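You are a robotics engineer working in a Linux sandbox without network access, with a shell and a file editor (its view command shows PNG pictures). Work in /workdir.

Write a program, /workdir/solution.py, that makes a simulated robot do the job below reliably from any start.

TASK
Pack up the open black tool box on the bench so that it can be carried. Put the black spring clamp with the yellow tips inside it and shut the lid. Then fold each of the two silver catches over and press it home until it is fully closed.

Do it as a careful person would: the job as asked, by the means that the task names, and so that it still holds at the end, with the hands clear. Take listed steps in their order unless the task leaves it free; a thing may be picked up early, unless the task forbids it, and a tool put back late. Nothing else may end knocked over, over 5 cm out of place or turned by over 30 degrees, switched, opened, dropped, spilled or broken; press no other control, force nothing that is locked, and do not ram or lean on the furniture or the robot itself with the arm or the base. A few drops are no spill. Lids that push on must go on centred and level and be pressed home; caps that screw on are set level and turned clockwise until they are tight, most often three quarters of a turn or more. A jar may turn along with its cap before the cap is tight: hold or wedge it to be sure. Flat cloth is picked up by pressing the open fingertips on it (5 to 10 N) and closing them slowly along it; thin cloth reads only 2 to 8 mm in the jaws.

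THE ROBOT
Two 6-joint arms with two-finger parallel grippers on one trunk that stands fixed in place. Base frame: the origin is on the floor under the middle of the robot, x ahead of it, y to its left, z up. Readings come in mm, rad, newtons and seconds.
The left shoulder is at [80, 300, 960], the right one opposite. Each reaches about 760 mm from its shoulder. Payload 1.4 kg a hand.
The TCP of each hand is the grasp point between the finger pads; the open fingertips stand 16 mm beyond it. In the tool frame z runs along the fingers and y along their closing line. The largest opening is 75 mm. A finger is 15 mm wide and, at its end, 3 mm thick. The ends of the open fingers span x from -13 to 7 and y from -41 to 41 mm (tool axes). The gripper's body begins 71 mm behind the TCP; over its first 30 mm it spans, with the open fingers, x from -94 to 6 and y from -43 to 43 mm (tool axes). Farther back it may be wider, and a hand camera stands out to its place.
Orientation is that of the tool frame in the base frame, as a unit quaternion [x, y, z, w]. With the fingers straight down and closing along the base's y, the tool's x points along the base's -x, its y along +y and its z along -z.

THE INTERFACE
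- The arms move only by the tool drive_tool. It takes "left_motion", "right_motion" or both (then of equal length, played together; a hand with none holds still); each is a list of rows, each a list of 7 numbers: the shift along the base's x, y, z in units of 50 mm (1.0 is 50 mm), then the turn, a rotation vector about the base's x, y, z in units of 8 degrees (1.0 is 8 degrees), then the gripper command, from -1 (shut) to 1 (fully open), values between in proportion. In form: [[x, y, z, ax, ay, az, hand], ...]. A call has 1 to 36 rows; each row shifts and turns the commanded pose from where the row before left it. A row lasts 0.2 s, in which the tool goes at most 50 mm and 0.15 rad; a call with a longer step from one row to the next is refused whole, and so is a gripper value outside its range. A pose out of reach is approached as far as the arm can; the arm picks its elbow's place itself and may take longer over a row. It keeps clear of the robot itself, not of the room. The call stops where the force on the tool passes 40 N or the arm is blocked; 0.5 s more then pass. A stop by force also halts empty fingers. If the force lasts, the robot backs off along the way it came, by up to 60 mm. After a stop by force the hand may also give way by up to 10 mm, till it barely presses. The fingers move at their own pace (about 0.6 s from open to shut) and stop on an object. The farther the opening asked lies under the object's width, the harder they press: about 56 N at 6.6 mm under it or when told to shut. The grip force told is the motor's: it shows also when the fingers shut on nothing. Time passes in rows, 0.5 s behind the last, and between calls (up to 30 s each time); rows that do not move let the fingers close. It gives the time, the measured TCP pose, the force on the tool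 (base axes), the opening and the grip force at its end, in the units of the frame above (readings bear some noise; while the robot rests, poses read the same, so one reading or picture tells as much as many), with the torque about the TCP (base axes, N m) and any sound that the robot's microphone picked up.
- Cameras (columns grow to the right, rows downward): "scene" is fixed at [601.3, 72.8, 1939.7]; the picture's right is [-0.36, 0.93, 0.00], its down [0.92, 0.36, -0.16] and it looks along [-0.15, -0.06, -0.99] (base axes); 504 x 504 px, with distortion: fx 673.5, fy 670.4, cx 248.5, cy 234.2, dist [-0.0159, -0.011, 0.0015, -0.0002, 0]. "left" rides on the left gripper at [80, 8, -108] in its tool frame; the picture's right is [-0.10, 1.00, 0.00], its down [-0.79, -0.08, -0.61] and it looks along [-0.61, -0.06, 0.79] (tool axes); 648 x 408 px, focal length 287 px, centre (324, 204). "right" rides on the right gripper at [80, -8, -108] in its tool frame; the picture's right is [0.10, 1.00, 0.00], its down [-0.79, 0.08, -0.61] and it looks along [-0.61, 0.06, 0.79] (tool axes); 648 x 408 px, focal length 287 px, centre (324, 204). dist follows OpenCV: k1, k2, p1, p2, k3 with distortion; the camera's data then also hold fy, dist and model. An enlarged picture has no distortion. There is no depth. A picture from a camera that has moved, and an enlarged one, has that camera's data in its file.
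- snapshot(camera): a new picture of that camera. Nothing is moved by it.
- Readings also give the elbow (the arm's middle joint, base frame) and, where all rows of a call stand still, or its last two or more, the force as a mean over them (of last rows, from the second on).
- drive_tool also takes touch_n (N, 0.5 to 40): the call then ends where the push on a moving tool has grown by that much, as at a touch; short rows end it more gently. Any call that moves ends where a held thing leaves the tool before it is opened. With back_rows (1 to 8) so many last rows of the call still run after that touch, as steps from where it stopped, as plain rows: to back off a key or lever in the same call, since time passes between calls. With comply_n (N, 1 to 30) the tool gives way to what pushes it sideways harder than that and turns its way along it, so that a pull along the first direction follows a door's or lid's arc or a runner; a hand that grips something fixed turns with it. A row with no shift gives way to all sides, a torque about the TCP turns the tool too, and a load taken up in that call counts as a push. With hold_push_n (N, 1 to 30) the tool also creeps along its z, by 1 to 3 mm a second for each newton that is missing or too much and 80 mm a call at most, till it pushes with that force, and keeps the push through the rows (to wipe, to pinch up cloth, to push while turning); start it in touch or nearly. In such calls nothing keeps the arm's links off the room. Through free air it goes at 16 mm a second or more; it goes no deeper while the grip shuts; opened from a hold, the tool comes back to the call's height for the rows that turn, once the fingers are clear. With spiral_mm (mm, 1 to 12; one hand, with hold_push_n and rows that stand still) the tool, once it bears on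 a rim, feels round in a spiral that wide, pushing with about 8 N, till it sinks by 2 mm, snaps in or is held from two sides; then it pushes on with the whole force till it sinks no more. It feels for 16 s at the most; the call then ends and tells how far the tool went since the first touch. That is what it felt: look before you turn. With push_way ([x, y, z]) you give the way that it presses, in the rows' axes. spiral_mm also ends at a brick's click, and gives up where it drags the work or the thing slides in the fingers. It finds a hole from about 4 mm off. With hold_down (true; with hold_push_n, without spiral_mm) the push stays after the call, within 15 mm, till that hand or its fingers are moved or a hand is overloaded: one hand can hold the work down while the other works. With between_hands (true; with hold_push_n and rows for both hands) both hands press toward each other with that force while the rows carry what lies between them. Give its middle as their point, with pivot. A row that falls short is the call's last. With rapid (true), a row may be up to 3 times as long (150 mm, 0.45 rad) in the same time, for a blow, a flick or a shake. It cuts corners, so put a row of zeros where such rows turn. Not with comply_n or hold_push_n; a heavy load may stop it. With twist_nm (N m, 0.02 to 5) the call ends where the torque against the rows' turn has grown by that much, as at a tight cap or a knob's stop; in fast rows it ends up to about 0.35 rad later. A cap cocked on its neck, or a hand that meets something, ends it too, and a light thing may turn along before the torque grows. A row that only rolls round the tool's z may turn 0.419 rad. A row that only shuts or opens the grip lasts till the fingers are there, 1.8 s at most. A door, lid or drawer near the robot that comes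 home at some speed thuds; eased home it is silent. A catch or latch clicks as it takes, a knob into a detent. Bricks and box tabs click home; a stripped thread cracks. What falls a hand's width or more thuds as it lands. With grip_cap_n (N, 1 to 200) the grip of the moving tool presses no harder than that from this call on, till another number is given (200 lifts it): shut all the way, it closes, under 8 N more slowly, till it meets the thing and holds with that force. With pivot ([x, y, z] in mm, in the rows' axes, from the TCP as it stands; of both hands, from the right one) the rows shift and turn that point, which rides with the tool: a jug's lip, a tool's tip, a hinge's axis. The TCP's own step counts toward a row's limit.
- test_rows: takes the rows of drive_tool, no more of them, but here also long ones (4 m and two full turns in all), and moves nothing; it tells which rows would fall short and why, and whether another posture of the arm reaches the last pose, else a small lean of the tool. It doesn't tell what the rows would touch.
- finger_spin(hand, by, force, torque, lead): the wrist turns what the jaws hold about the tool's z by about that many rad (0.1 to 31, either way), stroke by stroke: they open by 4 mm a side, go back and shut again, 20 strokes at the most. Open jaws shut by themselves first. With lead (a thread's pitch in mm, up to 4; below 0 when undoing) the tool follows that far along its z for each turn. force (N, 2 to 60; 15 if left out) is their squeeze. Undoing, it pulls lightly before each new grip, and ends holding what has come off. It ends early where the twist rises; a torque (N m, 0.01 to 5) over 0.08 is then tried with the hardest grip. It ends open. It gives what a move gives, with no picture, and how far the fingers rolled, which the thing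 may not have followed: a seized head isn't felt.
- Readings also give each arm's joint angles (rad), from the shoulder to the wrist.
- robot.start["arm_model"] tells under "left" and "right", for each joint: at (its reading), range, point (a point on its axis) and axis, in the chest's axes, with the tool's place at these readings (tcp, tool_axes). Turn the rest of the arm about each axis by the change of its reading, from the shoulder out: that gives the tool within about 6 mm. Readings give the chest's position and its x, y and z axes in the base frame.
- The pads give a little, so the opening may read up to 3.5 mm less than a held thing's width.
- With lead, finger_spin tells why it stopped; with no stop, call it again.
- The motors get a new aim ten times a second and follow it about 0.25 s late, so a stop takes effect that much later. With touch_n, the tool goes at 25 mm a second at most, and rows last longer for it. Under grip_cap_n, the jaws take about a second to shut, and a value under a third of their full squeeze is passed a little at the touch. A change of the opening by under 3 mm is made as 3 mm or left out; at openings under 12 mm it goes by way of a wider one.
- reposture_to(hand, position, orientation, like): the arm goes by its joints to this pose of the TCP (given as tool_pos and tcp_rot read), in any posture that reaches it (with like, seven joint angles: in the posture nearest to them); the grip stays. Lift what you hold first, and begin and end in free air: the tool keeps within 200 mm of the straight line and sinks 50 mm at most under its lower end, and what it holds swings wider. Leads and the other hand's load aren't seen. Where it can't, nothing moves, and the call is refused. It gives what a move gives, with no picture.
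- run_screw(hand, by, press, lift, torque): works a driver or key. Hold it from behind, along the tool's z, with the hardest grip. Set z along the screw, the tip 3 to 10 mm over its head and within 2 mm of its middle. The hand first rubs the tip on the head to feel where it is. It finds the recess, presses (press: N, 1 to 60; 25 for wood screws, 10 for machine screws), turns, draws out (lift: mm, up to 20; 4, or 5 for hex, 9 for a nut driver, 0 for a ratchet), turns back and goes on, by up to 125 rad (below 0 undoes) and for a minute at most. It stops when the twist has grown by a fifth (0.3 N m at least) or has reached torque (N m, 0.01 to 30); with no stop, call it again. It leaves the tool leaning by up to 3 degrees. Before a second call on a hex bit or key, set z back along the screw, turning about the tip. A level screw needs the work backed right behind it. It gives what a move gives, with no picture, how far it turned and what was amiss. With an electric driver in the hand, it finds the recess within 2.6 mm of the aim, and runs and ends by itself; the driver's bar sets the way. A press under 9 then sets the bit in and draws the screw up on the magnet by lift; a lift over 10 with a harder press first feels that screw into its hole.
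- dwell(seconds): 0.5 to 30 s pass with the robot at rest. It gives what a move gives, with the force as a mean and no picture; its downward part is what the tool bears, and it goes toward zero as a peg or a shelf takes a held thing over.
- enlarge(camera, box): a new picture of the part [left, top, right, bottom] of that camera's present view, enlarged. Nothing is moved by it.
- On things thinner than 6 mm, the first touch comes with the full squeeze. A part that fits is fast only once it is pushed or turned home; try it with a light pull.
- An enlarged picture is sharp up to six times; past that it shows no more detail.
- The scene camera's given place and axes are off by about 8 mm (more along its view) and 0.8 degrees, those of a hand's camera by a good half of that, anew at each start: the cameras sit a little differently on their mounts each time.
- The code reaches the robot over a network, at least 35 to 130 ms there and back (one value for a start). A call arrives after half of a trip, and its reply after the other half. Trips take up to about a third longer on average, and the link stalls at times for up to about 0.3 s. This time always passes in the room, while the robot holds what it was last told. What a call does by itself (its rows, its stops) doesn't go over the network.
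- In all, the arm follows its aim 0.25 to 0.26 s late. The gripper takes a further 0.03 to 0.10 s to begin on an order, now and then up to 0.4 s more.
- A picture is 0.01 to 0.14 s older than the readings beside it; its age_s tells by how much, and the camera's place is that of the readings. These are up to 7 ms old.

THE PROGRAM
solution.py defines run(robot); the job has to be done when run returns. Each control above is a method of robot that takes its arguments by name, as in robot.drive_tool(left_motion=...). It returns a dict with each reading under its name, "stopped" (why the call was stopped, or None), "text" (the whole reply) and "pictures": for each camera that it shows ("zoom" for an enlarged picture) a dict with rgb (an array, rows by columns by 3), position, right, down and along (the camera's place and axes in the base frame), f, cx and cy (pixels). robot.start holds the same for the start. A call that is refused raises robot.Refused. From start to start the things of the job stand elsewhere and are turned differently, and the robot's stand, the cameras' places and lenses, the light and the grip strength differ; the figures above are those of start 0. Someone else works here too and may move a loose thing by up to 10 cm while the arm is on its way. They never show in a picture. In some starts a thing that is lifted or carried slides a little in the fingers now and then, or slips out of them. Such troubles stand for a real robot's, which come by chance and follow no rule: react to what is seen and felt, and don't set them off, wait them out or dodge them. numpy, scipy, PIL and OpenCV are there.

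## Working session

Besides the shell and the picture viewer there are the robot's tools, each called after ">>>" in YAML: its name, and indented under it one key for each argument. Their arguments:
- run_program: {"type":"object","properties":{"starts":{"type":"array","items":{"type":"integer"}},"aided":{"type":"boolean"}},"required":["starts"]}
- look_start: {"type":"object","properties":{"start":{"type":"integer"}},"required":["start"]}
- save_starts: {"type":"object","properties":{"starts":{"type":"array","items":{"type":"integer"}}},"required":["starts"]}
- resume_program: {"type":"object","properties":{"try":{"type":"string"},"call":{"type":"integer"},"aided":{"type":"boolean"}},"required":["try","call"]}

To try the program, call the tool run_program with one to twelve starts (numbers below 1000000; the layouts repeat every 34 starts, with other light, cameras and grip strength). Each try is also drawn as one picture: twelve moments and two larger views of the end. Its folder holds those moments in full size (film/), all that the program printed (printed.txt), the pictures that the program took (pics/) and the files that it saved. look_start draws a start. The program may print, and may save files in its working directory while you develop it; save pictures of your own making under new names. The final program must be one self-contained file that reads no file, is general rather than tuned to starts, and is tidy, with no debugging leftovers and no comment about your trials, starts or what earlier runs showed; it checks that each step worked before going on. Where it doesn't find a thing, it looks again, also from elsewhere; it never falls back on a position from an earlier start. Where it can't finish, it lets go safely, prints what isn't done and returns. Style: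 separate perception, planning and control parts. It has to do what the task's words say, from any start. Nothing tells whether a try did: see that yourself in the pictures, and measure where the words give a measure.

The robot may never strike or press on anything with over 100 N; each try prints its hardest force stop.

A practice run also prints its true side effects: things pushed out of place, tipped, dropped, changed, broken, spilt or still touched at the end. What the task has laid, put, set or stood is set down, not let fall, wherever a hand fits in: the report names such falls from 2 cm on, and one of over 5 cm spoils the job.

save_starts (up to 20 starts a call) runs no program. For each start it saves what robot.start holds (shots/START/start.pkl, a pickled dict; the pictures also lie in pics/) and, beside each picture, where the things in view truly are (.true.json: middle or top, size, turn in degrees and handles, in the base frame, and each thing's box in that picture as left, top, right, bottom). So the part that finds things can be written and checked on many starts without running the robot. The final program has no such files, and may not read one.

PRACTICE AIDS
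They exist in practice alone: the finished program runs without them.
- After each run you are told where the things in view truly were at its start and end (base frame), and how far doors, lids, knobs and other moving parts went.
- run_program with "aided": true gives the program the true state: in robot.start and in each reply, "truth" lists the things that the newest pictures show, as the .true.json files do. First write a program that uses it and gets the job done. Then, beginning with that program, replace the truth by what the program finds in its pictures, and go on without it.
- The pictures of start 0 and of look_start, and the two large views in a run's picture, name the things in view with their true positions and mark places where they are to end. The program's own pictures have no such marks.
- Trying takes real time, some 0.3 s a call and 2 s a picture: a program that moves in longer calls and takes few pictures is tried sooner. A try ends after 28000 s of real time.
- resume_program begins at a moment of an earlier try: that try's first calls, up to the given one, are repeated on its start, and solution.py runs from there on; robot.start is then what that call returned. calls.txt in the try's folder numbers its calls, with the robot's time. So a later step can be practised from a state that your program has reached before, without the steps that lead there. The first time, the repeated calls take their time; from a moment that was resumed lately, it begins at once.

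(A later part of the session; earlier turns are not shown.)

```bash
cd /workdir && cat src/p3_finding.py src/p3b_eyes.py src/p6_control.py; cat dev/log.py; cat dev/dv.py
```

```text
BOX_SEEN, CLAMP_SEEN, CLAMP_SEEN_FROM_ABOVE = 0.55, 0.45, 0.62  # the share of the edges that has to be found


class Sighting:
    """Where a thing was seen, how the camera is truly turned against its reading, and how well that fits."""

    def __init__(self, pose, twist, fit):
        self.pose, self.twist, self.support, self.count = pose, twist, fit.support, fit.count
        self.merit = fit.support * fit.count


def locate(view, pivot, edges_for, guess, spread, guesses=None):
    """Fits a level thing near a guess. The spread is of its x, y, z and yaw and of the camera's turn about a pivot."""

    def thing(x):
        return Pose(guess.p + x[..., :3], turn(x[..., 3:4] * Z) @ guess.R)

    def camera_for(x):
        twist = turn(x[..., 4:])
        return thing(x).inverse() @ Pose(pivot + twist @ (view.pose.p - pivot), twist @ view.pose.R)

    fit = fit_model(view, edges_for, camera_for, spread, guesses)
    return Sighting(thing(fit.x), turn(fit.x[4:]), fit)


def fit_mount(view, hand, opening):
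    """The camera's true place on the hand, from where it sees the fingers, and how well that fits."""
    mount, edges = hand.inverse() @ view.pose, finger_edges(opening)
    fit = fit_model(view, lambda camera: edges, mount.nudged, (4, 4, 4, 0.007, 0.007, 0.007))
    return mount.nudged(fit.x), fit.support


def hide_hand(view, hand, opening):
    for side in (-1, 1):
        view.hide(hand.place([(x, side * (opening / 2 + y), z) for z, low, thickness in FINGER
                              for x in (low, FINGER_EDGE) for y in (0, thickness)]))
    view.hide(hand.place(grid([-96, FINGER_EDGE], [-55, 55], [-64, -100])))


def hide_box(view, box, lid, catches):
    for solid in box_solids(lid):
        view.hide(box.place(solid))
    for place, angle in zip(CATCH_PLACES, catches):
        plate = grid([-CATCH_HALF_WIDTH, CATCH_HALF_WIDTH], [CATCH_FACE], [0, CATCH_LENGTH])
        view.hide(catch_pose(box, place, angle).place(plate))


def search_box(view, lid, catches):
    """Looks for the box all over the part of the bench that the arms reach, in the scene camera's view."""
    middle = Pose((560, 0, BENCH_HEIGHT))
    guesses = grid(np.arange(-180, 181, 12), np.arange(-240, 241, 12), [0], np.radians(np.arange(-36, 37, 4)), [0], [0], [0])
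    look = box_edges(view, lid, catches)
    rough = locate(view, middle.p, look, middle, (150, 150, 5, 0.5, 0.002, 0.002, 0.002), guesses)
    return locate(view, rough.pose.p, look, rough.pose, (10, 10, 10, 0.03, 0.01, 0.01, 0.001))


def plan_view(view, centre, half_size, cell):
    """A picture's maps and usable part as seen from straight above on a level square; rows run along y."""
    steps = np.arange(-half_size, half_size + cell / 2, cell)
    points = centre + np.stack([*np.meshgrid(steps, steps), np.zeros((len(steps), len(steps)))], -1)
    pixels = view.project(points)
    return points, sample(view.maps, pixels), view.shows(pixels)


def clamp_guesses(view, centre, half_size, channels, count=4, cell=3.0):
    """The poses around a point at which the picture looks most like the clamp."""
    points, maps, usable = plan_view(view, centre + CLAMP_LEVEL * Z, half_size + 90, cell)
    narrow = cv2.morphologyEx(maps, cv2.MORPH_BLACKHAT, cv2.getStructuringElement(cv2.MORPH_ELLIPSE, (11, 11)))
    narrow = cv2.GaussianBlur(np.clip(narrow[..., :2] / [1.0, 0.7], 0, 1) * usable[..., None], (0, 0), 1.0)
    lines = {SHADE: (CLAMP_ARM[1:], CLAMP_ARM[1:] * MIRROR), YELLOW: (CLAMP_SLEEVE, CLAMP_SLEEVE * MIRROR, CLAMP_JAWS)}
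    yaws, reach = np.radians(np.arange(0, 360, 6)), int(100 / cell)
    scores = np.zeros((len(yaws),) + usable.shape)
    for channel in channels:
        for line in lines[channel]:
            spots = resample(line, 4)[0][:, :3]
            for score, yaw in zip(scores, yaws):
                columns, rows, _ = np.round(spots @ turn(yaw * Z).T / cell).astype(int).T + reach
                kernel = np.zeros((2 * reach + 1,) * 2)
                np.add.at(kernel, (rows, columns), 1 / len(spots))
                score += cv2.filter2D(narrow[..., channel], -1, kernel, borderType=cv2.BORDER_CONSTANT)
    guesses = []
    for _ in range(count):
        index, row, column = np.unravel_index(np.argmax(scores), scores.shape)
        guesses.append(Pose.flat(*points[row, column, :2], centre[2], yaws[index]))
        alike = np.cos(yaws - yaws[index]) > 0.85
        scores[alike, max(row - 8, 0):row + 9, max(column - 8, 0):column + 9] = 0
    return guesses


def search_clamp(view, pivot, centre, half_size, twist, in_box=False):
    """Looks for the clamp around a point of the bench or, by its yellow parts alone, of the box's floor."""
    channels = (YELLOW,) if in_box else (SHADE, YELLOW)
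    edges_for = clamp_edges(view)
    sightings = [locate(view, guess.p if pivot is None else pivot, edges_for, guess, (8, 8, 6, 0.08, twist, twist, 0.001))
                 for guess in clamp_guesses(view, centre, half_size, channels)]
    return max(sightings, key=lambda sighting: sighting.merit)


def find_litter(view, clamp, half_size=160.0, cell=4.0):
    """Balls over whatever else stands out from the bench around the clamp."""
    points, maps, usable = plan_view(view, clamp.p + 9 * Z, half_size, cell)
    white = (60 * (maps[..., BLUE] - 3)).clip(0, 255).astype(np.uint8)
    filled = np.where(usable, white, np.median(white[usable])).astype(np.uint8)
    contrast = (white - cv2.medianBlur(filled, 15).astype(float)) / 60
    marked = (usable & ((contrast > 0.25) | (contrast < -0.6))).astype(np.uint8)
    spots = points[cv2.erode(marked, np.ones((3, 3))) > 0]
    balls = np.pad(spots, ((0, 0), (0, 1)), constant_values=8.0)
    balls = balls[ball_gap(balls[:, None], place_balls(clamp, clamp_balls())) > 3]
    return balls[np.unique(np.round(balls[:, :2] / 7), axis=0, return_index=True)[1]]


class Eyes:
    """The cameras. The room is mapped as the fixed camera sees it; a hand's camera tells where that hand is in it."""

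    def __init__(self, robot, room):
        self.robot, self.room, self.scene_pose = robot, room, None
        for arm in room.arms:
            self.check_mount(arm, robot.start["pictures"][arm.side])

    @staticmethod
    def check_mount(arm, picture):
        """Learns where the camera sits on a hand from a picture of its open fingers, unless that is well known."""
        if arm.mount_support < 0.8 and arm.opening > FULL_OPENING - 5:
            mount, support = fit_mount(View(picture), arm.kinematics.forward(arm.angles), arm.opening)
            if support > max(arm.mount_support, 0.5):
                arm.mount, arm.mount_support = mount, support

    def picture(self, camera):
        return self.robot.snapshot(camera=camera)["pictures"][camera]

    def view(self, arm=None, picture=None):
        """A view from a hand's camera or else from the fixed one, with the robot masked out."""
        picture = picture or self.picture(arm.side if arm else "scene")
        view = View(picture, arm.pose @ arm.mount if arm else self.scene_pose)
        for each in self.room.arms:
            if each is arm:
                hide_hand(view, arm.pose, arm.opening)
            else:
                view.hide_balls(each.balls(each.angles, np.vstack([hand_balls(each.opening), each.load])), 14)
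        return view

    def find_box(self):
        """Finds the box from above; its standing on the bench sets the fixed camera right."""
        view = self.view()
        seen = search_box(view, self.room.lid, self.room.catches)
        if seen.support < BOX_SEEN:
            return False
        self.room.box = Pose((*seen.pose.p[:2], BENCH_HEIGHT), seen.pose.R)
        self.scene_pose = Pose(self.room.box.p + seen.twist @ (view.pose.p - seen.pose.p), seen.twist @ view.pose.R)
        return True

    def watch_box(self, lids=()):
        """Follows the box from above, where its lid may also stand at other angles; tells how far it has moved."""
        view, box = self.view(), self.room.box
        sightings = [max((locate(view, box.p, box_edges(view, lid, self.room.catches), box,
                                 (shift, shift, 0.1, shift / 300, 1e-4, 1e-4, 1e-4)) for shift in (4, 60)),
                         key=lambda sighting: sighting.merit) for lid in {self.room.lid, *lids}]
        seen = max(sightings, key=lambda sighting: sighting.support)
        moved = box.distance_to(seen.pose, BOX_HALF_LENGTH)
        if seen.support < BOX_SEEN or moved < 4:
            return 0.0
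        self.room.box = Pose((*seen.pose.p[:2], BENCH_HEIGHT), seen.pose.R)
        return moved

    def sight_box(self, arm, doubt, lids=(), picture=None):
        """Sets a hand right, which may be off by about `doubt` mm, by how its camera sees the box.

        If the lid may also stand at other angles, it is taken to be at the one that fits best.
        """
        picture = picture or self.picture(arm.side)
        self.check_mount(arm, picture)
        view, hand, room = self.view(arm, picture), arm.pose, self.room
        spread = doubt * np.array([1, 1, 0.7, 0.001, 0.003, 0.003, 0.003])
        sightings = {lid: locate(view, hand.p, box_edges(view, lid, room.catches), room.box, spread)
                     for lid in {room.lid, *lids}}
        lid, seen = max(sightings.items(), key=lambda item: item[1].support)
        if seen.support < BOX_SEEN or seen.count < 100:
            return False
        room.lid = lid
        arm.correct(room.box @ seen.pose.inverse() @ Pose(hand.p, seen.twist @ hand.R))
        return True

    def find_clamp(self, arm=None):
        """Searches a new view for the clamp: in the box, then on the bench around it."""
        view, room = self.view(arm), self.room
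        pivot, twist = (arm.pose.p, 0.01) if arm else (None, 0.001)
        inside = search_clamp(view, pivot, room.box.at(BOX_FLOOR * Z), BOX_HALF_LENGTH, twist, in_box=True)
        hide_box(view, room.box, room.lid, room.catches)
        outside = search_clamp(view, pivot, room.box.at(150 * Y), 330, twist)
        seen = max(inside, outside, key=lambda sighting: sighting.merit)
        if seen.support < (CLAMP_SEEN if arm else CLAMP_SEEN_FROM_ABOVE) or seen.count < 40:
            return False
        floor = BENCH_HEIGHT + BOX_FLOOR * room.is_in_box(seen.pose.p)
        room.clamp = Pose((*seen.pose.p[:2], floor), seen.pose.R)
        if not arm and not room.is_in_box(seen.pose.p):
            room.litter = find_litter(view, room.clamp)
        return True

    def sight_clamp(self, arm):
        """Looks at the clamp from close by. The box, if it shows, and the clamp's lying flat set the hand right."""
        picture, room = self.picture(arm.side), self.room
        self.sight_box(arm, 10, picture=picture)
        view, hand = self.view(arm, picture), arm.pose
        hide_box(view, room.box, room.lid, room.catches)
        seen = max(locate(view, hand.p, clamp_edges(view), room.clamp, (8, 8, 6, 0.06, 0.012, 0.012, 0.001)),
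                   search_clamp(view, hand.p, room.clamp.p, 130, 0.012), key=lambda sighting: sighting.merit)
        if seen.support < CLAMP_SEEN or seen.count < 35:
            return False
        rise = (room.clamp.p[2] - seen.pose.p[2]) * Z
        arm.correct(Pose(hand.p + rise, seen.twist @ hand.R))
        room.clamp = seen.pose.shifted(rise)
        return True

    def held_pose(self, arm, guess):
        """How the clamp sits in a hand, in the tool frame; None if it is not seen there."""
        view = self.view(arm)
        fit = fit_model(view, clamp_edges(view), lambda x: guess.nudged(x).inverse() @ arm.mount,
                        (6, 4, 6, 0.08, 0.15, 0.08))
        return guess.nudged(fit.x) if fit.support > CLAMP_SEEN and fit.count > 40 else None


# ================================================================================ control

FRICTION_LAG = np.array([0.0037, 0.011, 0.006, 0.006, 0.007, 0.0065])  # rad
ROWS_PER_CALL = 36
MOST_PUSH_STEPS = 28
PUSH_STEP = 2.5  # N
HAND_BEND = 0.8  # mm / N


def paced(paths, speed, rest):
    """Cuts the arms' equally long paths into rows of at most `speed` mm that start and end gently."""
    sizes = []
    for arm, path in paths.items():
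        poses = arm.kinematics.forward(path)
        turns = turn_vector(poses.R[1:] @ np.swapaxes(poses.R[:-1], 1, 2))
        sizes += [np.linalg.norm(np.diff(poses.p, axis=0), axis=1), 300 * np.linalg.norm(turns, axis=1)]
    ends = np.r_[0, np.cumsum(np.max(sizes, axis=0) + 1e-6)]
    time = np.r_[np.linspace(0, 1, int(1.5 * ends[-1] / speed) + 2), np.ones(rest)]
    marks = ends[-1] * time ** 2 * (3 - 2 * time)
    return {arm: np.column_stack([np.interp(marks, ends, joint) for joint in path.T]) for arm, path in paths.items()}


def rows_for(arm, aims):
    """The rows of drive_tool that lead from the first of these aims through the others."""
    poses = arm.kinematics.forward(aims)
    turns = np.degrees(turn_vector(poses.R[1:] @ np.swapaxes(poses.R[:-1], 1, 2)))
    grip = np.full(len(turns), 2 * arm.grip / FULL_OPENING - 1)
    return np.column_stack([np.diff(poses.p, axis=0) / 50, turns / 8, grip]).tolist()


def is_strained(arm, aim):
    """Whether an arm pushes with all the force allowed, or an aim lies farther off than it can steadily bear."""
    aimed, reached = arm.kinematics.forward(np.array([aim, arm.angles])).p
    return np.linalg.norm(arm.force) > HARDEST_PUSH or np.linalg.norm(aimed - reached) > 98


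class Rig:
    """Moves the arms, and counts the clicks that it hears."""

    def __init__(self, robot, room):
        self.robot, self.room, self.clicks = robot, room, 0

    def play(self, steps):
        """Takes the arms' aims through equally long lists of joint angles, one row for each step."""
        for first in range(0, len(next(iter(steps.values()))) - 1, ROWS_PER_CALL):
            aims = {arm: path[first:first + ROWS_PER_CALL + 1] for arm, path in steps.items()}
            try:
                reply = self.robot.drive_tool(**{f"{arm.side}_motion": rows_for(arm, aims[arm]) for arm in aims})
            except self.robot.Refused as refusal:
                raise Mishap(f"a move was refused ({refusal})") from refusal
            self.clicks += reply["text"].count("click")
            for arm in self.room.arms:
                arm.read(reply)
                arm.aim = arm.angles if reply["stopped"] else aims.get(arm, [arm.aim])[-1]
            if reply["stopped"]:
                raise Mishap(f"a move was cut short ({reply['stopped']})")

    def drive(self, ways, speed, rest=0):
        """Takes the arms' aims gently through equally long lists of joint angles; `rest` still rows follow."""
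        paths = {arm: np.vstack([np.linspace(arm.aim, way[0], 10), *way[1:]]) for arm, way in ways.items()}
        self.play(paced(paths, speed, rest))

    def set_grip(self, arm, opening):
        arm.grip = float(opening)
        self.drive({arm: [arm.aim]}, 10, rest=2)

    def follow(self, arm, postures, speed, touching=False):
        """Goes through postures, aiming beyond each by what friction holds the joints back.

        What else a free arm ends off its aim, but for a little scatter, is sag, which the next moves make up for.
        """
        path = [arm.angles]
        for posture in postures:
            path += list(between(path[-1], posture))
        heading = np.clip(np.diff(path, axis=0) / 0.0007, -1, 1)
        self.drive({arm: path[1:] + FRICTION_LAG * heading}, speed)
        if not touching and not arm.is_held_back:
            lag = np.where(np.abs(heading[-1]) == 1, heading[-1], (arm.aim - arm.angles) / FRICTION_LAG)
            sag = arm.angles + FRICTION_LAG * lag.clip(-1, 1) - arm.aim
            size = np.linalg.norm(arm.kinematics.jacobian(arm.angles)[:3] @ sag)
            arm.aim = arm.aim + (1 - 4 / max(size, 8)) * sag

    def settle(self, arm, goal, tolerance=2.5):
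        """Brings the hand right to a posture that it is near."""
        for _ in range(2):
            shifts = arm.kinematics.jacobian(arm.angles)[:3] * (goal - arm.angles)
            if np.linalg.norm(shifts.sum(1)) < tolerance:
                break
            self.follow(arm, [np.where(np.linalg.norm(shifts, axis=0) > tolerance / 2, goal, arm.angles)], 10)

    def travel(self, arm, goal):
        """Goes to a posture along a free route."""
        for stop in plan_route(self.room, arm, goal):
            self.follow(arm, [stop], 25 if len(arm.load) else 40)

    def lower(self, arm, pose):
        """Sinks to a pose, and on past it till what the hand holds rests on something."""
        for depth in (7, 14, 21):
            goal = pose.shifted(-depth * Z)
            self.follow(arm, straight(arm, goal), 5, touching=True)
            if arm.pose.p[2] - goal.p[2] > 3.5:
                return

    def press(self, ways):
        """Pushes with the arms' fingertips along their ways until something clicks, and lets up again."""
        aims = {arm: [arm.aim] for arm in ways}
        with suppress(Mishap):
            if self.lean(ways):
                self.shove(ways)
        self.drive(aims, 12)

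    def lean(self, ways):
        """Pushes evenly and ever harder; tells whether the arms bear all that they can and no click has come.

        The joints are aimed off by as much as the push makes them give, and the fingertips are kept from sliding.
        """
        def tip(arm):
            return arm.kinematics.forward(arm.angles) @ Pose(FINGERTIP)

        clicks, tips = self.clicks, {arm: tip(arm) for arm in ways}
        for _ in range(MOST_PUSH_STEPS):
            pushes = {arm: max(-dot(arm.force, way), 0) for arm, way in ways.items()}
            errors = {arm: tip(arm).change_to(tips[arm]) for arm in ways}
            if self.clicks > clicks or any(-dot(errors[arm][:3], way) > 40 + pushes[arm] for arm, way in ways.items()):
                break
            aims = {}
            for arm, way in ways.items():
                more = np.clip(min(pushes.values()) + PUSH_STEP + 1 - pushes[arm], 0, PUSH_STEP)
                slide = np.r_[0.6 * (errors[arm][:3] - way * dot(errors[arm][:3], way)), 0.3 * errors[arm][3:]]
                back = np.linalg.solve(arm.kinematics.jacobian(arm.angles, FINGERTIP), slide)
                aims[arm] = arm.aim + give(arm, arm.angles, more * way) + back
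            if any(is_strained(arm, aim) for arm, aim in aims.items()):
                return True
            self.drive({arm: [aim] for arm, aim in aims.items()}, 10, rest=2)
        return False

    def shove(self, ways):
        """Raises the push that the arms lean with to the hardest allowed, for a moment.

        A slanting hand bends the way it slants, and is drawn back by as much.
        """
        push = np.mean([-dot(arm.force, way) for arm, way in ways.items()])
        more = np.clip(HARDEST_PUSH - push, 0, 1.3 * max(push, 0))
        shares, steps = np.array([0, 1, 2, 3, 3, 2, 1, 0, -1])[:, None] / 3, {}
        for arm, way in ways.items():
            slant = arm.pose.R[:, 2] - way * dot(arm.pose.R[:, 2], way)
            back = np.linalg.solve(arm.kinematics.jacobian(arm.angles), np.r_[-HAND_BEND * more * slant, 0, 0, 0])
            steps[arm] = arm.aim + shares * ((arm.aim - arm.angles) * more / max(push, 1) + back)
        self.play(steps)




# ---- development logging (never in the final file)
import pickle as _pk, time as _tm, traceback as _tb
np.set_printoptions(precision=1, suppress=True, linewidth=220)
_F = open("dbg.txt", "w"); _LOG = []; _CALLS = []; _T = {}; _S = {"n": 0, "pic": 0}
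def _w(*a): print(*a, file=_F, flush=True)
def _deg(x): x = np.array(x, float); x[..., 3:] = np.degrees(x[..., 3:]); return x
class _Proxy:
    def __init__(s, r): s.r = r; s.start = r.start; s.Refused = r.Refused; s.truth(r.start)
    def truth(s, rep):
        for t in rep.get("truth") or []: _T[t["name"]] = t
    def drive_tool(s, **k):
        rep = s.r.drive_tool(**k); _S["n"] += 1; _S["rep"] = rep
        extra = [l for l in rep["text"].split("\n") if l and not l.startswith(("left_", "right_", "chest", "clock", "truth"))]
        extra = [l for l in extra if "joints allow" not in l and "stops so far" not in l]
        if extra: _w("   !! call", _S["n"], extra)
        _CALLS.append(dict(n=_S["n"], rows=k, rep={a: b for a, b in rep.items() if a not in ("pictures", "truth")}))
        return rep
    def snapshot(s, camera):
        rep = s.r.snapshot(camera=camera); _S["n"] += 1; _S["pic"] += 1; s.truth(rep); _S["picture"] = rep["pictures"][camera]; _S["cam"] = camera; _S["truth"] = rep.get("truth"); return rep
    def __getattr__(s, n): return getattr(s.r, n)
def _state(room):
    return dict(box=room.box and (room.box.p, room.box.R), clamp=room.clamp and (room.clamp.p, room.clamp.R), lid=room.lid, catches=list(room.catches), litter=room.litter,
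                arms=[{k: ((v.p, v.R) if isinstance(v, Pose) else np.copy(v)) for k, v in a.__dict__.items() if k not in ("kinematics", "side")} for a in room.arms])
def _true(room):
    out = ""
    if "tool box" in _T:
        tb = Pose.flat(*_T["tool box"]["centre"][:2], 860, 0); out += f"TRUE box {tb.p[:2]} {_T['tool box'].get('yaw')}"
        out += " " + str([_T[n].get("now") for n in ("tool box lid", "tool box right catch", "tool box left catch") if n in _T])
        if "spring clamp" in _T and room.clamp is not None:
            t = _T["spring clamp"]; c = Pose.flat(*t["handles"][0][:2], 860, np.radians(t["yaw"])) @ Pose((43, 0, 0))
            out += f" clamp err {_deg((tb.inverse() @ c).change_to(room.box.inverse() @ room.clamp))[[0, 1, 5]]}"
    return out
_locate, _fitm = locate, fit_model
def fit_model(*a, **k):
    f = _fitm(*a, **k); _S.setdefault("fits", []).append((round(float(f.support), 2), f.count)); return f
def _eye(name):
    f = getattr(Eyes, name)
    def g(self, *a, **k):
        before = _state(self.room); sp = self.scene_pose; _S["fits"] = []; arm = a[0] if a and isinstance(a[0], Arm) else None; h = arm and arm.pose; t = _tm.process_time()
        r = f(self, *a, **k)
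        if arm:
            m = arm.kinematics.forward(arm.angles).inverse() @ View(_S["picture"]).pose; d = np.linalg.norm(np.abs(m.p) - [80, 8, 108])
        if name != "held_pose": show = r
        else: show = r and _deg(a[1].change_to(r))
        if name == "sight_box": show = f"{r} lid {self.room.lid}"
        _w(f"  [{_S['n']}/p{_S['pic']}] {name} {arm.side if arm else ''} -> {show}", sorted(_S["fits"], key=lambda f: -f[0] * f[1])[:3], f"hand+={_deg(h.change_to(arm.pose))}" if arm else "", _true(self.room), f"{_tm.process_time() - t:.1f}s")
        _LOG.append(dict(name=name, n=_S["pic"], side=arm and arm.side, pic=_S["picture"], before=before, after=_state(self.room), scene=sp and (sp.p, sp.R), truth=_S["truth"], args=[(x.p, x.R) if isinstance(x, Pose) else x for x in a if not isinstance(x, Arm)]))
        return r
    setattr(Eyes, name, g)
for _n in [n for n, v in Eyes.__dict__.items() if callable(v) and n not in ("__init__", "picture", "view", "check_mount")]: _eye(_n)
def _step(name):
    f = getattr(Packer, name)
    def g(self, *a, **k):
        _w(f"[{_S['n']}] {name}", *[x.side if isinstance(x, Arm) else x for x in a if isinstance(x, (Arm, int))])
        try: return f(self, *a, **k)
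        except Exception as e: _w(f"  raised in {name}: {e!r}"); raise
    setattr(Packer, name, g)
for _n in [n for n, v in Packer.__dict__.items() if callable(v) and n not in ("__init__", "persist", "stand_off", "go_to_lookout", "press", "home_in", "look_at_clamp", "check_hold")]: _step(_n)
_follow, _grip, _drive, _press, _pg, _pl = Rig.follow, Rig.set_grip, Rig.play, Rig.press, plan_grasp, Packer.lay_clamp
def _fol(self, arm, postures, speed, *a, **k):
    _follow(self, arm, postures, speed, *a, **k); e = _deg(arm.pose_at(postures[-1]).change_to(arm.pose))
    _w(f"    [{_S['n']}] follow {arm.side[0]} at {self.room.box.local(arm.pose.p).round()} err {e[:3]} {np.linalg.norm(e[3:]):.1f}d F {np.round(_S['rep'][arm.side + '_force'])} w {arm.opening:.0f}", "touch" if k.get("touching") else "")
def _gr(self, arm, opening, *a, **k): _grip(self, arm, opening, *a, **k); _w(f"    [{_S['n']}] grip {arm.side[0]} {opening:.0f} -> {arm.opening:.1f}")
def _dr(self, ways, *a, **k):
    try: _drive(self, ways, *a, **k)
    finally: _CALLS[-1]["aims"] = {a.side: a.aim.copy() for a in self.room.arms}; _CALLS[-1]["press"] = _S.get("press")
    if _S.get("press"): _w(f"     [{_S['n']}] press", *[f"{a.side[0]} {self.room.box.local(a.pose.at(FINGERTIP))} F {np.round(_S['rep'][a.side + '_force'])} off {np.linalg.norm(a.kinematics.forward(a.aim).p - a.kinematics.forward(a.angles).p):.0f}" for a in ways])
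def _pr(self, ways, *a, **k):
    _S["press"] = True; _w("    press axes", *[(a.pose.R[:, 2] * 100).round() for a in ways])
    try: return _press(self, ways, *a, **k)
    finally: _S["press"] = False
def plan_grasp(room, arm):
    g = _pg(room, arm); _w("    grasp site", g.held.inverse().p[:2].round(), "lean", round(np.degrees(np.arcsin(g.snug.R[2, 1]))), "tilt", round(np.degrees(np.arccos(-g.snug.R[2, 2]))), "clamp", room.box.local(room.clamp.p), round(np.degrees(room.clamp.yaw)), "litter", len(room.litter)); return g
Rig.follow, Rig.set_grip, Rig.play, Rig.press = _fol, _gr, _dr, _pr
_run = run
def run(robot):
    try: _run(_Proxy(robot))
    except Exception: _w(_tb.format_exc()); print(_tb.format_exc()[-600:])
    finally: _pk.dump((robot.start, _LOG), open("log.pkl", "wb")); _pk.dump(_CALLS, open("calls.pkl", "wb"))
import glob,json,pickle,time
exec(''.join(open(f).read() for f in sorted(glob.glob('/workdir/src/p*.py'))))
np.set_printoptions(precision=1,suppress=True,linewidth=200)
def loadpic(path):
    c=json.load(open(path.replace('.png','.json'))); c['rgb']=cv2.imread(path)[:,:,::-1].copy(); return c
def things(s): return {x['name']:x for x in json.load(open(f'/workdir/shots/{s}/pics/000_scene.true.json'))['things']}
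def start(s): return pickle.load(open(f'/workdir/shots/{s}/start.pkl','rb'))
def draw(pic,view,edges,cam,sc=1.5,crop=None,text='',gamma=.6):
    im=cv2.resize((255*(pic['rgb']/255.)**gamma).astype(np.uint8),None,fx=sc,fy=sc,interpolation=cv2.INTER_CUBIC)
    px=view.project(edges.points,cam); ok=view.shows(px); e=edges[ok]; px=px[ok]
    if len(px):
      off,st=edge_offsets(view,e,px,e.normals(view,cam),3)
      for p,o,s in zip(px,off,st):
        cv2.circle(im,tuple(np.round(((p+.5)*sc-.5)*16).astype(int).tolist()),18,(0,255,0) if abs(o)<1.5 and s>.2 else (255,0,0),-1,cv2.LINE_AA,4)
    if crop is not None:
        x0,y0,x1,y1=[int(c*sc) for c in crop]; im=np.pad(im,((600,600),(600,600),(0,0)))[y0+600:y1+600,x0+600:x1+600].copy()
    cv2.putText(im,text,(4,14),0,.45,(0,255,255)); return im
def sheet(ims,nc,path='/workdir/pics/m.png'):
    h=max(i.shape[0] for i in ims); w=max(i.shape[1] for i in ims)
    ims=[np.pad(i,((0,h-i.shape[0]),(0,w-i.shape[1]),(0,0))) for i in ims]; ims+=[0*ims[0]]*(-len(ims)%nc)
    cv2.imwrite(path,np.vstack([np.hstack(ims[i:i+nc]) for i in range(0,len(ims),nc)])[:,:,::-1])
def deg(x): x=np.array(x,float); x[...,3:]=np.degrees(x[...,3:]); return x
def loadlog(d):
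    st,LOG=pickle.load(open(f'/workdir/runs/{d}/log.pkl','rb')); return st,LOG
def tr(e,name):
    for t in e['truth'] or []:
        if t['name']==name: return t
def true_box(st): return Pose((*tr(st,'tool box')['centre'][:2],860.))
def mounts(st,LOG):
    M={}
    for side in ('left','right'):
        fs=[]
        for e in LOG:
            if e['side']==side and e['w']>70:
                v=View(e['pic']); m=Pose(*e['pose']).inverse()@v.pose; ed=finger_edges(e['w'])
                fs.append(fit_model(v,lambda c:ed,m.nudged,[4,4,4,.007,.007,.007]))
        if fs:
            best=sorted(fs,key=lambda f:-f.support)[:3]; M[side]=(m.nudged(np.mean([f.x for f in best],0)),fs)
    return M
def hide_hand(v,hand,w):
    for side in (-1,1):
        P=np.array([(x,side*(w/2+t*k),z) for z,low,t in FINGER for x in (low,7) for k in (0,1)]); v.hide(hand.place(P))
    v.hide(hand.place(grid([-96,7],[-55,55],[-64,-100])))
def restore(st,state):
    arms=[Arm(st,'left'),Arm(st,'right')]; room=Room(arms,state['box'] and Pose(*state['box'])); room.clamp=state['clamp'] and Pose(*state['clamp']); room.lid=state['lid']; room.catches=list(state['catches']); room.litter=state['litter']
    for a,d in zip(arms,state['arms']):
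        for k,v in d.items(): setattr(a,k,Pose(*v) if isinstance(v,tuple) else (v if v.ndim else v.item()))
    return room
def replay(st,e,when='after'):
    room=restore(st,e[when]); eyes=Eyes.__new__(Eyes); eyes.room=room; eyes.scene_pose=e['scene'] and Pose(*e['scene']); eyes.picture=lambda c:e['pic']
    arm=e['side'] and room.arms[e['side']=='right']; return room,eyes,arm
def overlay(st,e,sc=1,crop=None):
    room,eyes,arm=replay(st,e); v=eyes.view(arm); cam=room.box.inverse()@v.pose; ed=[box_edges(v,room.lid,room.catches)(cam).placed(room.box)]
    if room.clamp: ed.append(clamp_edges(v)(room.clamp.inverse()@v.pose).placed(room.clamp))
    if arm:
        full=View(e['pic'],v.pose); ed=Edges.join(ed); ed=ed[v.shows(v.project(ed.points))]; ed=[ed,finger_edges(arm.opening).placed(arm.pose)]; v=full
    return draw(e['pic'],v,Edges.join(ed),v.pose,sc,crop,f"p{e['n']} {e['name']} {e['side']}")
def show(run,ns,nc=2,sc=1.1):
    st,LOG=loadlog(run); sheet([overlay(st,e,sc) for n in ns for e in LOG if e['n']==n],nc)
```

```bash
cd /workdir && cat src/p4_planning.py
```

```text
# =============================================================================== planning

JOINTS = [0, 1, 3, 4, 5, 6]
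JOINT_MARGIN = np.radians(3)
TRAVEL_CLEARANCE = 30.0
CLUTTER_HEIGHT = 105.0
STIFFNESS = np.array([80e3, 80e3, 80e3, 10e3, 10e3, 10e3])  # of the joints, N mm / rad
HARDEST_PUSH = 33.0  # N


class Mishap(Exception):
    """A step has gone wrong or cannot be done as things stand."""


class Kinematics:
    """One arm: a turning base, three parallel hinges, a sideways hinge and a roll."""

    def __init__(self, start, side):
        model = start["arm_model"][side]
        chest = Pose(start["chest position"], Rotation.from_matrix(np.transpose(start["chest axes"])).as_matrix())
        base, shoulder, elbow, hinge, swivel, roll = chest.place(model["point"])[JOINTS]
        axes = unit(model["axis"])[JOINTS] @ chest.R.T
        tool = chest @ Pose(model["tcp"], Rotation.from_matrix(np.transpose(model["tool_axes"])).as_matrix())
        wrist = swivel + axes[4] * dot(roll - swivel, axes[4])
        self.base = np.r_[base[:2], shoulder[2]]
        self.lengths = np.linalg.norm(np.diff([self.base, shoulder, elbow, hinge, wrist], axis=0), axis=1)
        self.wrist = tool.local(wrist)
        angles = self.solve(tool)
        signs = np.sign(dot(self.jacobian(angles)[3:].T, axes))
        travel = (np.array(model["range"]) - np.array(model["at"])[:, None])[JOINTS]
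        self.low, self.high = np.sort(angles[:, None] + signs[:, None] * travel).T

    @staticmethod
    def plane(swing):
        """The level direction in which the arm points, and the normal of its plane."""
        out = np.cos(swing)[..., None] * X + np.sin(swing)[..., None] * Y
        return out, np.cross(Z, out)

    def solve(self, pose):
        """The joint angles of a pose; out of reach, the elbow is straight."""
        offset, upper, fore, last = self.lengths
        wrist = pose.at(self.wrist) - self.base
        swing = np.arctan2(wrist[..., 1], wrist[..., 0])
        out, normal = self.plane(swing)
        x, z = pose.R[..., 0], pose.R[..., 2]
        link = unit(z - dot(z, normal)[..., None] * normal)
        ahead, up = dot(wrist - last * link, out) - offset, (wrist - last * link)[..., 2]
        elbow = np.arccos(np.clip((ahead ** 2 + up ** 2 - upper ** 2 - fore ** 2) / (2 * upper * fore), -1, 1))
        shoulder = np.arctan2(ahead, up) - np.arctan2(fore * np.sin(elbow), upper + fore * np.cos(elbow))
        pitch = (np.arctan2(dot(link, out), link[..., 2]) - shoulder - elbow + np.pi) % (2 * np.pi) - np.pi
        level = np.cross(normal, link)
        roll = np.arctan2(dot(np.cross(x, level), z), dot(x, level))
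        return np.stack([swing, shoulder, elbow, pitch, -np.arcsin(dot(z, normal).clip(-1, 1)), roll], -1)

    def links(self, angles):
        """The places of shoulder, elbow, last hinge and wrist."""
        out, _ = self.plane(angles[..., 0])
        slopes = np.cumsum(angles[..., 1:4], -1)[..., None]
        ways = np.concatenate([out[..., None, :], np.sin(slopes) * out[..., None, :] + np.cos(slopes) * Z], -2)
        return self.base + np.cumsum(self.lengths[:, None] * ways, -2)

    def forward(self, angles):
        _, normal = self.plane(angles[..., 0])
        places = self.links(angles)
        link = unit(places[..., 3, :] - places[..., 2, :])
        swivel, roll = angles[..., 4:5], angles[..., 5:6]
        z, level = np.cos(swivel) * link - np.sin(swivel) * normal, np.cross(normal, link)
        x = np.cos(roll) * level - np.sin(roll) * np.cross(z, level)
        axes = np.stack([x, np.cross(z, x), z], -1)
        return Pose(places[..., 3, :] - axes @ self.wrist, axes)

    def jacobian(self, angles, point=(0, 0, 0)):
        """How a point of the tool shifts (mm) and how the tool turns (rad) with each joint."""
        poses = self.forward(angles + 1e-5 * np.eye(7, 6)) @ Pose(point)
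        return np.column_stack([poses[6].change_to(poses[joint]) for joint in range(6)]) / 1e-5

    def margin(self, angles):
        """How far the joints are from their limits and the elbow from being straight (rad)."""
        return np.minimum(np.minimum(angles - self.low, self.high - angles).min(-1), (angles[..., 2] - 0.23) / 2)


def hand_balls(opening):
    """The hand as balls (x, y, z, radius) in the tool frame: fingers, body, motor, wrist and camera."""
    fingers = np.pad(finger_points(opening), ((0, 0), (0, 1)))
    body = grid(np.linspace(-90, 1, 5), np.linspace(-39, 39, 4), [-73, -92], [7])
    rest = [(-44, 0, -110, 31), (-44, 0, -135, 31), (-44, 0, -170, 44), (88, 8, -120, 21)]
    return np.vstack([fingers, body, rest, grid([0, 20, 40, 60], [6], [-122], [9])])


ROUGH_HAND = np.array([(-10, 0, -20, 50), (-44, 0, -85, 70), (-44, 0, -170, 44), (88, 8, -120, 21)], float)
NO_BALLS = np.zeros((0, 4))


def place_balls(pose, balls):
    centres = pose.place(balls[:, :3])
    return np.concatenate([centres, np.broadcast_to(balls[:, 3:], centres.shape[:-1] + (1,))], -1)


def ball_gap(balls, others):
    """The least gap between two sets of balls."""
    apart = np.linalg.norm(balls[..., :, None, :3] - others[..., None, :, :3], axis=-1)
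    return (apart - balls[..., :, None, 3] - others[..., None, :, 3]).min((-1, -2), initial=1e3)


def block_distance(points, low, high):
    """Signed distance from an upright block."""
    low, high = np.array(low), np.array(high)
    excess = np.abs(points - (low + high) / 2) - (high - low) / 2
    return np.linalg.norm(np.maximum(excess, 0), axis=-1) + np.minimum(excess.max(-1), 0)


class Arm:
    """What is known of one arm. `angles` are its readings and `aim` is the posture that it has been told to take.

    The hand truly lies off its readings by `shift` and by `wrist_error` in its last joints.
    """

    def __init__(self, start, side):
        self.side, self.kinematics = side, Kinematics(start, side)
        self.shift, self.wrist_error = np.zeros(3), np.zeros(6)
        self.read(start)
        self.aim, self.grip, self.load = self.angles, FULL_OPENING, NO_BALLS
        self.mount, self.mount_support = self.pose.inverse() @ View(start["pictures"][side]).pose, 0.0

    def read(self, reply):
        axes = Rotation.from_quat(reply[f"{self.side}_tcp_rot"]).as_matrix()
        self.angles = self.kinematics.solve(Pose(reply[f"{self.side}_tool_pos"], axes))
        self.opening, self.force = reply[f"{self.side}_grip_width"], np.array(reply[f"{self.side}_force"])
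        self.is_held_back = np.linalg.norm(self.force) > 22 or np.linalg.norm(reply[f"{self.side}_wrist_torque"]) > 0.6

    @property
    def pose(self):
        return self.pose_at(self.angles)

    def pose_at(self, angles):
        return Pose(self.kinematics.forward(angles).p + self.shift, self.kinematics.forward(angles + self.wrist_error).R)

    def angles_for(self, pose):
        axes = self.kinematics.forward(self.kinematics.solve(pose) - self.wrist_error).R
        return self.kinematics.solve(Pose(pose.p - self.shift, axes))

    def margin(self, angles):
        """How far the joints are from their limits, as read and truly: a nearly straight elbow bends the wrist more."""
        true = angles + self.wrist_error
        true[..., 3] += 0.036 / np.maximum(angles[..., 2], 0.1)
        return np.minimum(self.kinematics.margin(angles), self.kinematics.margin(true))

    def correct(self, pose):
        """Takes this as the hand's true pose at its present readings."""
        self.shift = pose.p - self.kinematics.forward(self.angles).p
        axes = self.kinematics.jacobian(self.angles)[3:, 3:]
        for _ in range(2):
            self.wrist_error[3:] += np.linalg.solve(axes.T @ axes + 0.2 * np.eye(3), axes.T @ self.pose.change_to(pose)[3:])

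    def balls(self, angles, hand):
        """The arm's links, the motor that stands out from its wrist and the given balls of its hand."""
        at = np.array([0.5, 0.75, 1, 1.2, 1.4, 1.6, 1.8, 2, 2.5, 3])
        joints, (_, normal) = self.kinematics.links(angles), self.kinematics.plane(angles[..., 0])
        centres = np.clip(1 - np.abs(at[:, None] - np.arange(4)), 0, 1) @ joints + self.shift
        centres[..., -1, :] += 45 * np.cross(unit(joints[..., 3, :] - joints[..., 2, :]), normal)
        links = np.concatenate([centres, np.full(centres.shape[:-1] + (1,), 44.0)], -1)
        return np.concatenate([place_balls(self.pose_at(angles), hand), links], -2)


class Room:
    """What stands in an arm's way: the bench, the box, the clamp, the things behind the box and the robot."""

    def __init__(self, arms, box=None):
        self.arms, self.box, self.clamp, self.litter = arms, box, None, NO_BALLS
        self.lid, self.catches, self.left_out = LID_OPEN, [CATCH_OPEN, CATCH_OPEN], ()

    def without(self, *parts):
        room = copy(self)
        room.left_out += parts
        return room

    def with_lid(self, angle):
        room = copy(self)
        room.lid = angle
        return room

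    def is_in_box(self, point):
        return bool((np.abs(self.box.local(point)[:2]) < (BOX_HALF_LENGTH, BOX_HALF_WIDTH)).all())

    def distance(self, points):
        """How far points are from the nearest part of the room."""
        local = self.box.local(points)
        size = np.array([BOX_HALF_LENGTH, BOX_HALF_WIDTH, BOX_HEIGHT])
        inner = size[:2] - BOX_WALL - BOX_TAPER / 2
        cover = lid_pose(Pose(), self.lid).local(local)
        parts = {
            "bench": local[..., 2],
            "box": np.maximum(block_distance(local, size * [-1, -1, 0], size),
                              -block_distance(local, (*-inner, -1e3), (*inner, 1e3))),
            "lid": np.minimum(block_distance(cover, (-LID_HALF_LENGTH, 2, 0), (LID_HALF_LENGTH, LID_DEPTH, LID_HEIGHT)),
                              block_distance(cover, *LID_HANDLE)),
            "clutter": np.minimum(block_distance(local, (-280, -900, 0), (600, -size[1] - 60, CLUTTER_HEIGHT)),
                                  block_distance(local, (size[0] + 20, -900, 0), (600, 0, CLUTTER_HEIGHT))),
            "trunk": block_distance(points, (-150, -400, 0), (130, 400, 930)),
        }
        for index, (place, angle) in enumerate(zip(CATCH_PLACES, self.catches)):
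            plate = catch_pose(Pose(), place, angle).local(local)
            parts[f"catch {index}"] = block_distance(plate, (-CATCH_HALF_WIDTH - 2, 0, -8),
                                                     (CATCH_HALF_WIDTH + 2, CATCH_FACE + 6, CATCH_LENGTH + 4))
        if self.clamp is not None:
            parts["clamp"] = block_distance(self.clamp.local(points), (-86, -47, 0), (69, 47, 24))
        return np.min([distance for name, distance in parts.items() if name not in self.left_out], axis=0)

    def gap(self, balls):
        return (self.distance(balls[..., :3]) - balls[..., 3]).min(-1)

    def clearance(self, arm, angles, hand=None):
        """How clear of the room and of the other arm these postures are, by default with the hand as it is."""
        if hand is None:
            hand = np.vstack([hand_balls(max(arm.opening, arm.grip)), arm.load])
        other = self.arms[arm is self.arms[0]]
        apart = ball_gap(arm.balls(angles, ROUGH_HAND), other.balls(other.angles, ROUGH_HAND))
        return np.minimum(self.gap(arm.balls(angles, hand)), apart - 10)


def tool_axes(tilts, headings, rolls):
    """Tool orientations: leaning from straight down by a tilt toward a heading, then rolled (degrees)."""
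    tilt, heading, roll = grid(tilts, headings, rolls).T
    return Rotation.from_euler("ZYZ", np.c_[heading, 180 - tilt, roll], degrees=True).as_matrix()


def any_tool_axes(step):
    """Orientations all over the lower half, and a little above it, about `step` degrees apart."""
    return np.concatenate([
        tool_axes([tilt], np.linspace(0, 360, max(1, round(360 * np.sin(np.radians(tilt)) / step)), endpoint=False),
                  np.arange(0, 360, step)) for tilt in np.arange(0, 101, step)])


def between(start, end, step=0.04):
    """Joint angles at short steps from one posture to another, without the first."""
    count = int(np.abs(end - start).max() / step) + 1
    return start + (end - start) * (np.arange(1, count + 1) / count)[:, None]


def plan_route(room, arm, goal):
    """Postures through which the arm gets to a goal posture in the clear."""
    start, kinematics = arm.angles, arm.kinematics
    ends = np.array([start, goal])
    tips, near = kinematics.forward(ends).p, room.clearance(arm, ends) - 2

    def is_free(first, last):
        angles = between(first, last)
        away = np.linalg.norm(kinematics.forward(angles).p[:, None] - tips, axis=-1)
        needed = np.maximum(near + 0.2 * np.maximum(away - 20, 0), np.minimum(near + 0.4 * away, 6))
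        needed = np.minimum(TRAVEL_CLEARANCE, needed.min(1))
        return all((room.clearance(arm, angles[part::4]) > needed[part::4]).all() for part in range(min(4, len(angles))))

    if is_free(start, goal):
        return [goal]
    random = np.random.default_rng(0)
    stops = start + random.random((1500, 1)) * (goal - start)
    stops += random.normal(size=stops.shape) * random.uniform(0.05, 0.6, (len(stops), 1))
    stops = stops[arm.margin(stops) > JOINT_MARGIN]
    stops = stops[room.clearance(arm, stops) > TRAVEL_CLEARANCE]
    detour = (np.linalg.norm(stops[:, None] - ends, axis=-1)
              + np.linalg.norm(kinematics.forward(stops).p[:, None] - tips, axis=-1) / 200).sum(1)
    after_start, before_goal = [], []
    for stop in stops[np.argsort(detour)]:
        reached, leads_on = is_free(start, stop), is_free(stop, goal)
        if reached and leads_on:
            return [stop, goal]
        if reached or leads_on:
            for other in (before_goal if reached else after_start)[:12]:
                if is_free(stop, other):
                    return [stop, other, goal] if reached else [other, stop, goal]
            (after_start if reached else before_goal).append(stop)
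    raise Mishap(f"no free way for the {arm.side} arm")
```

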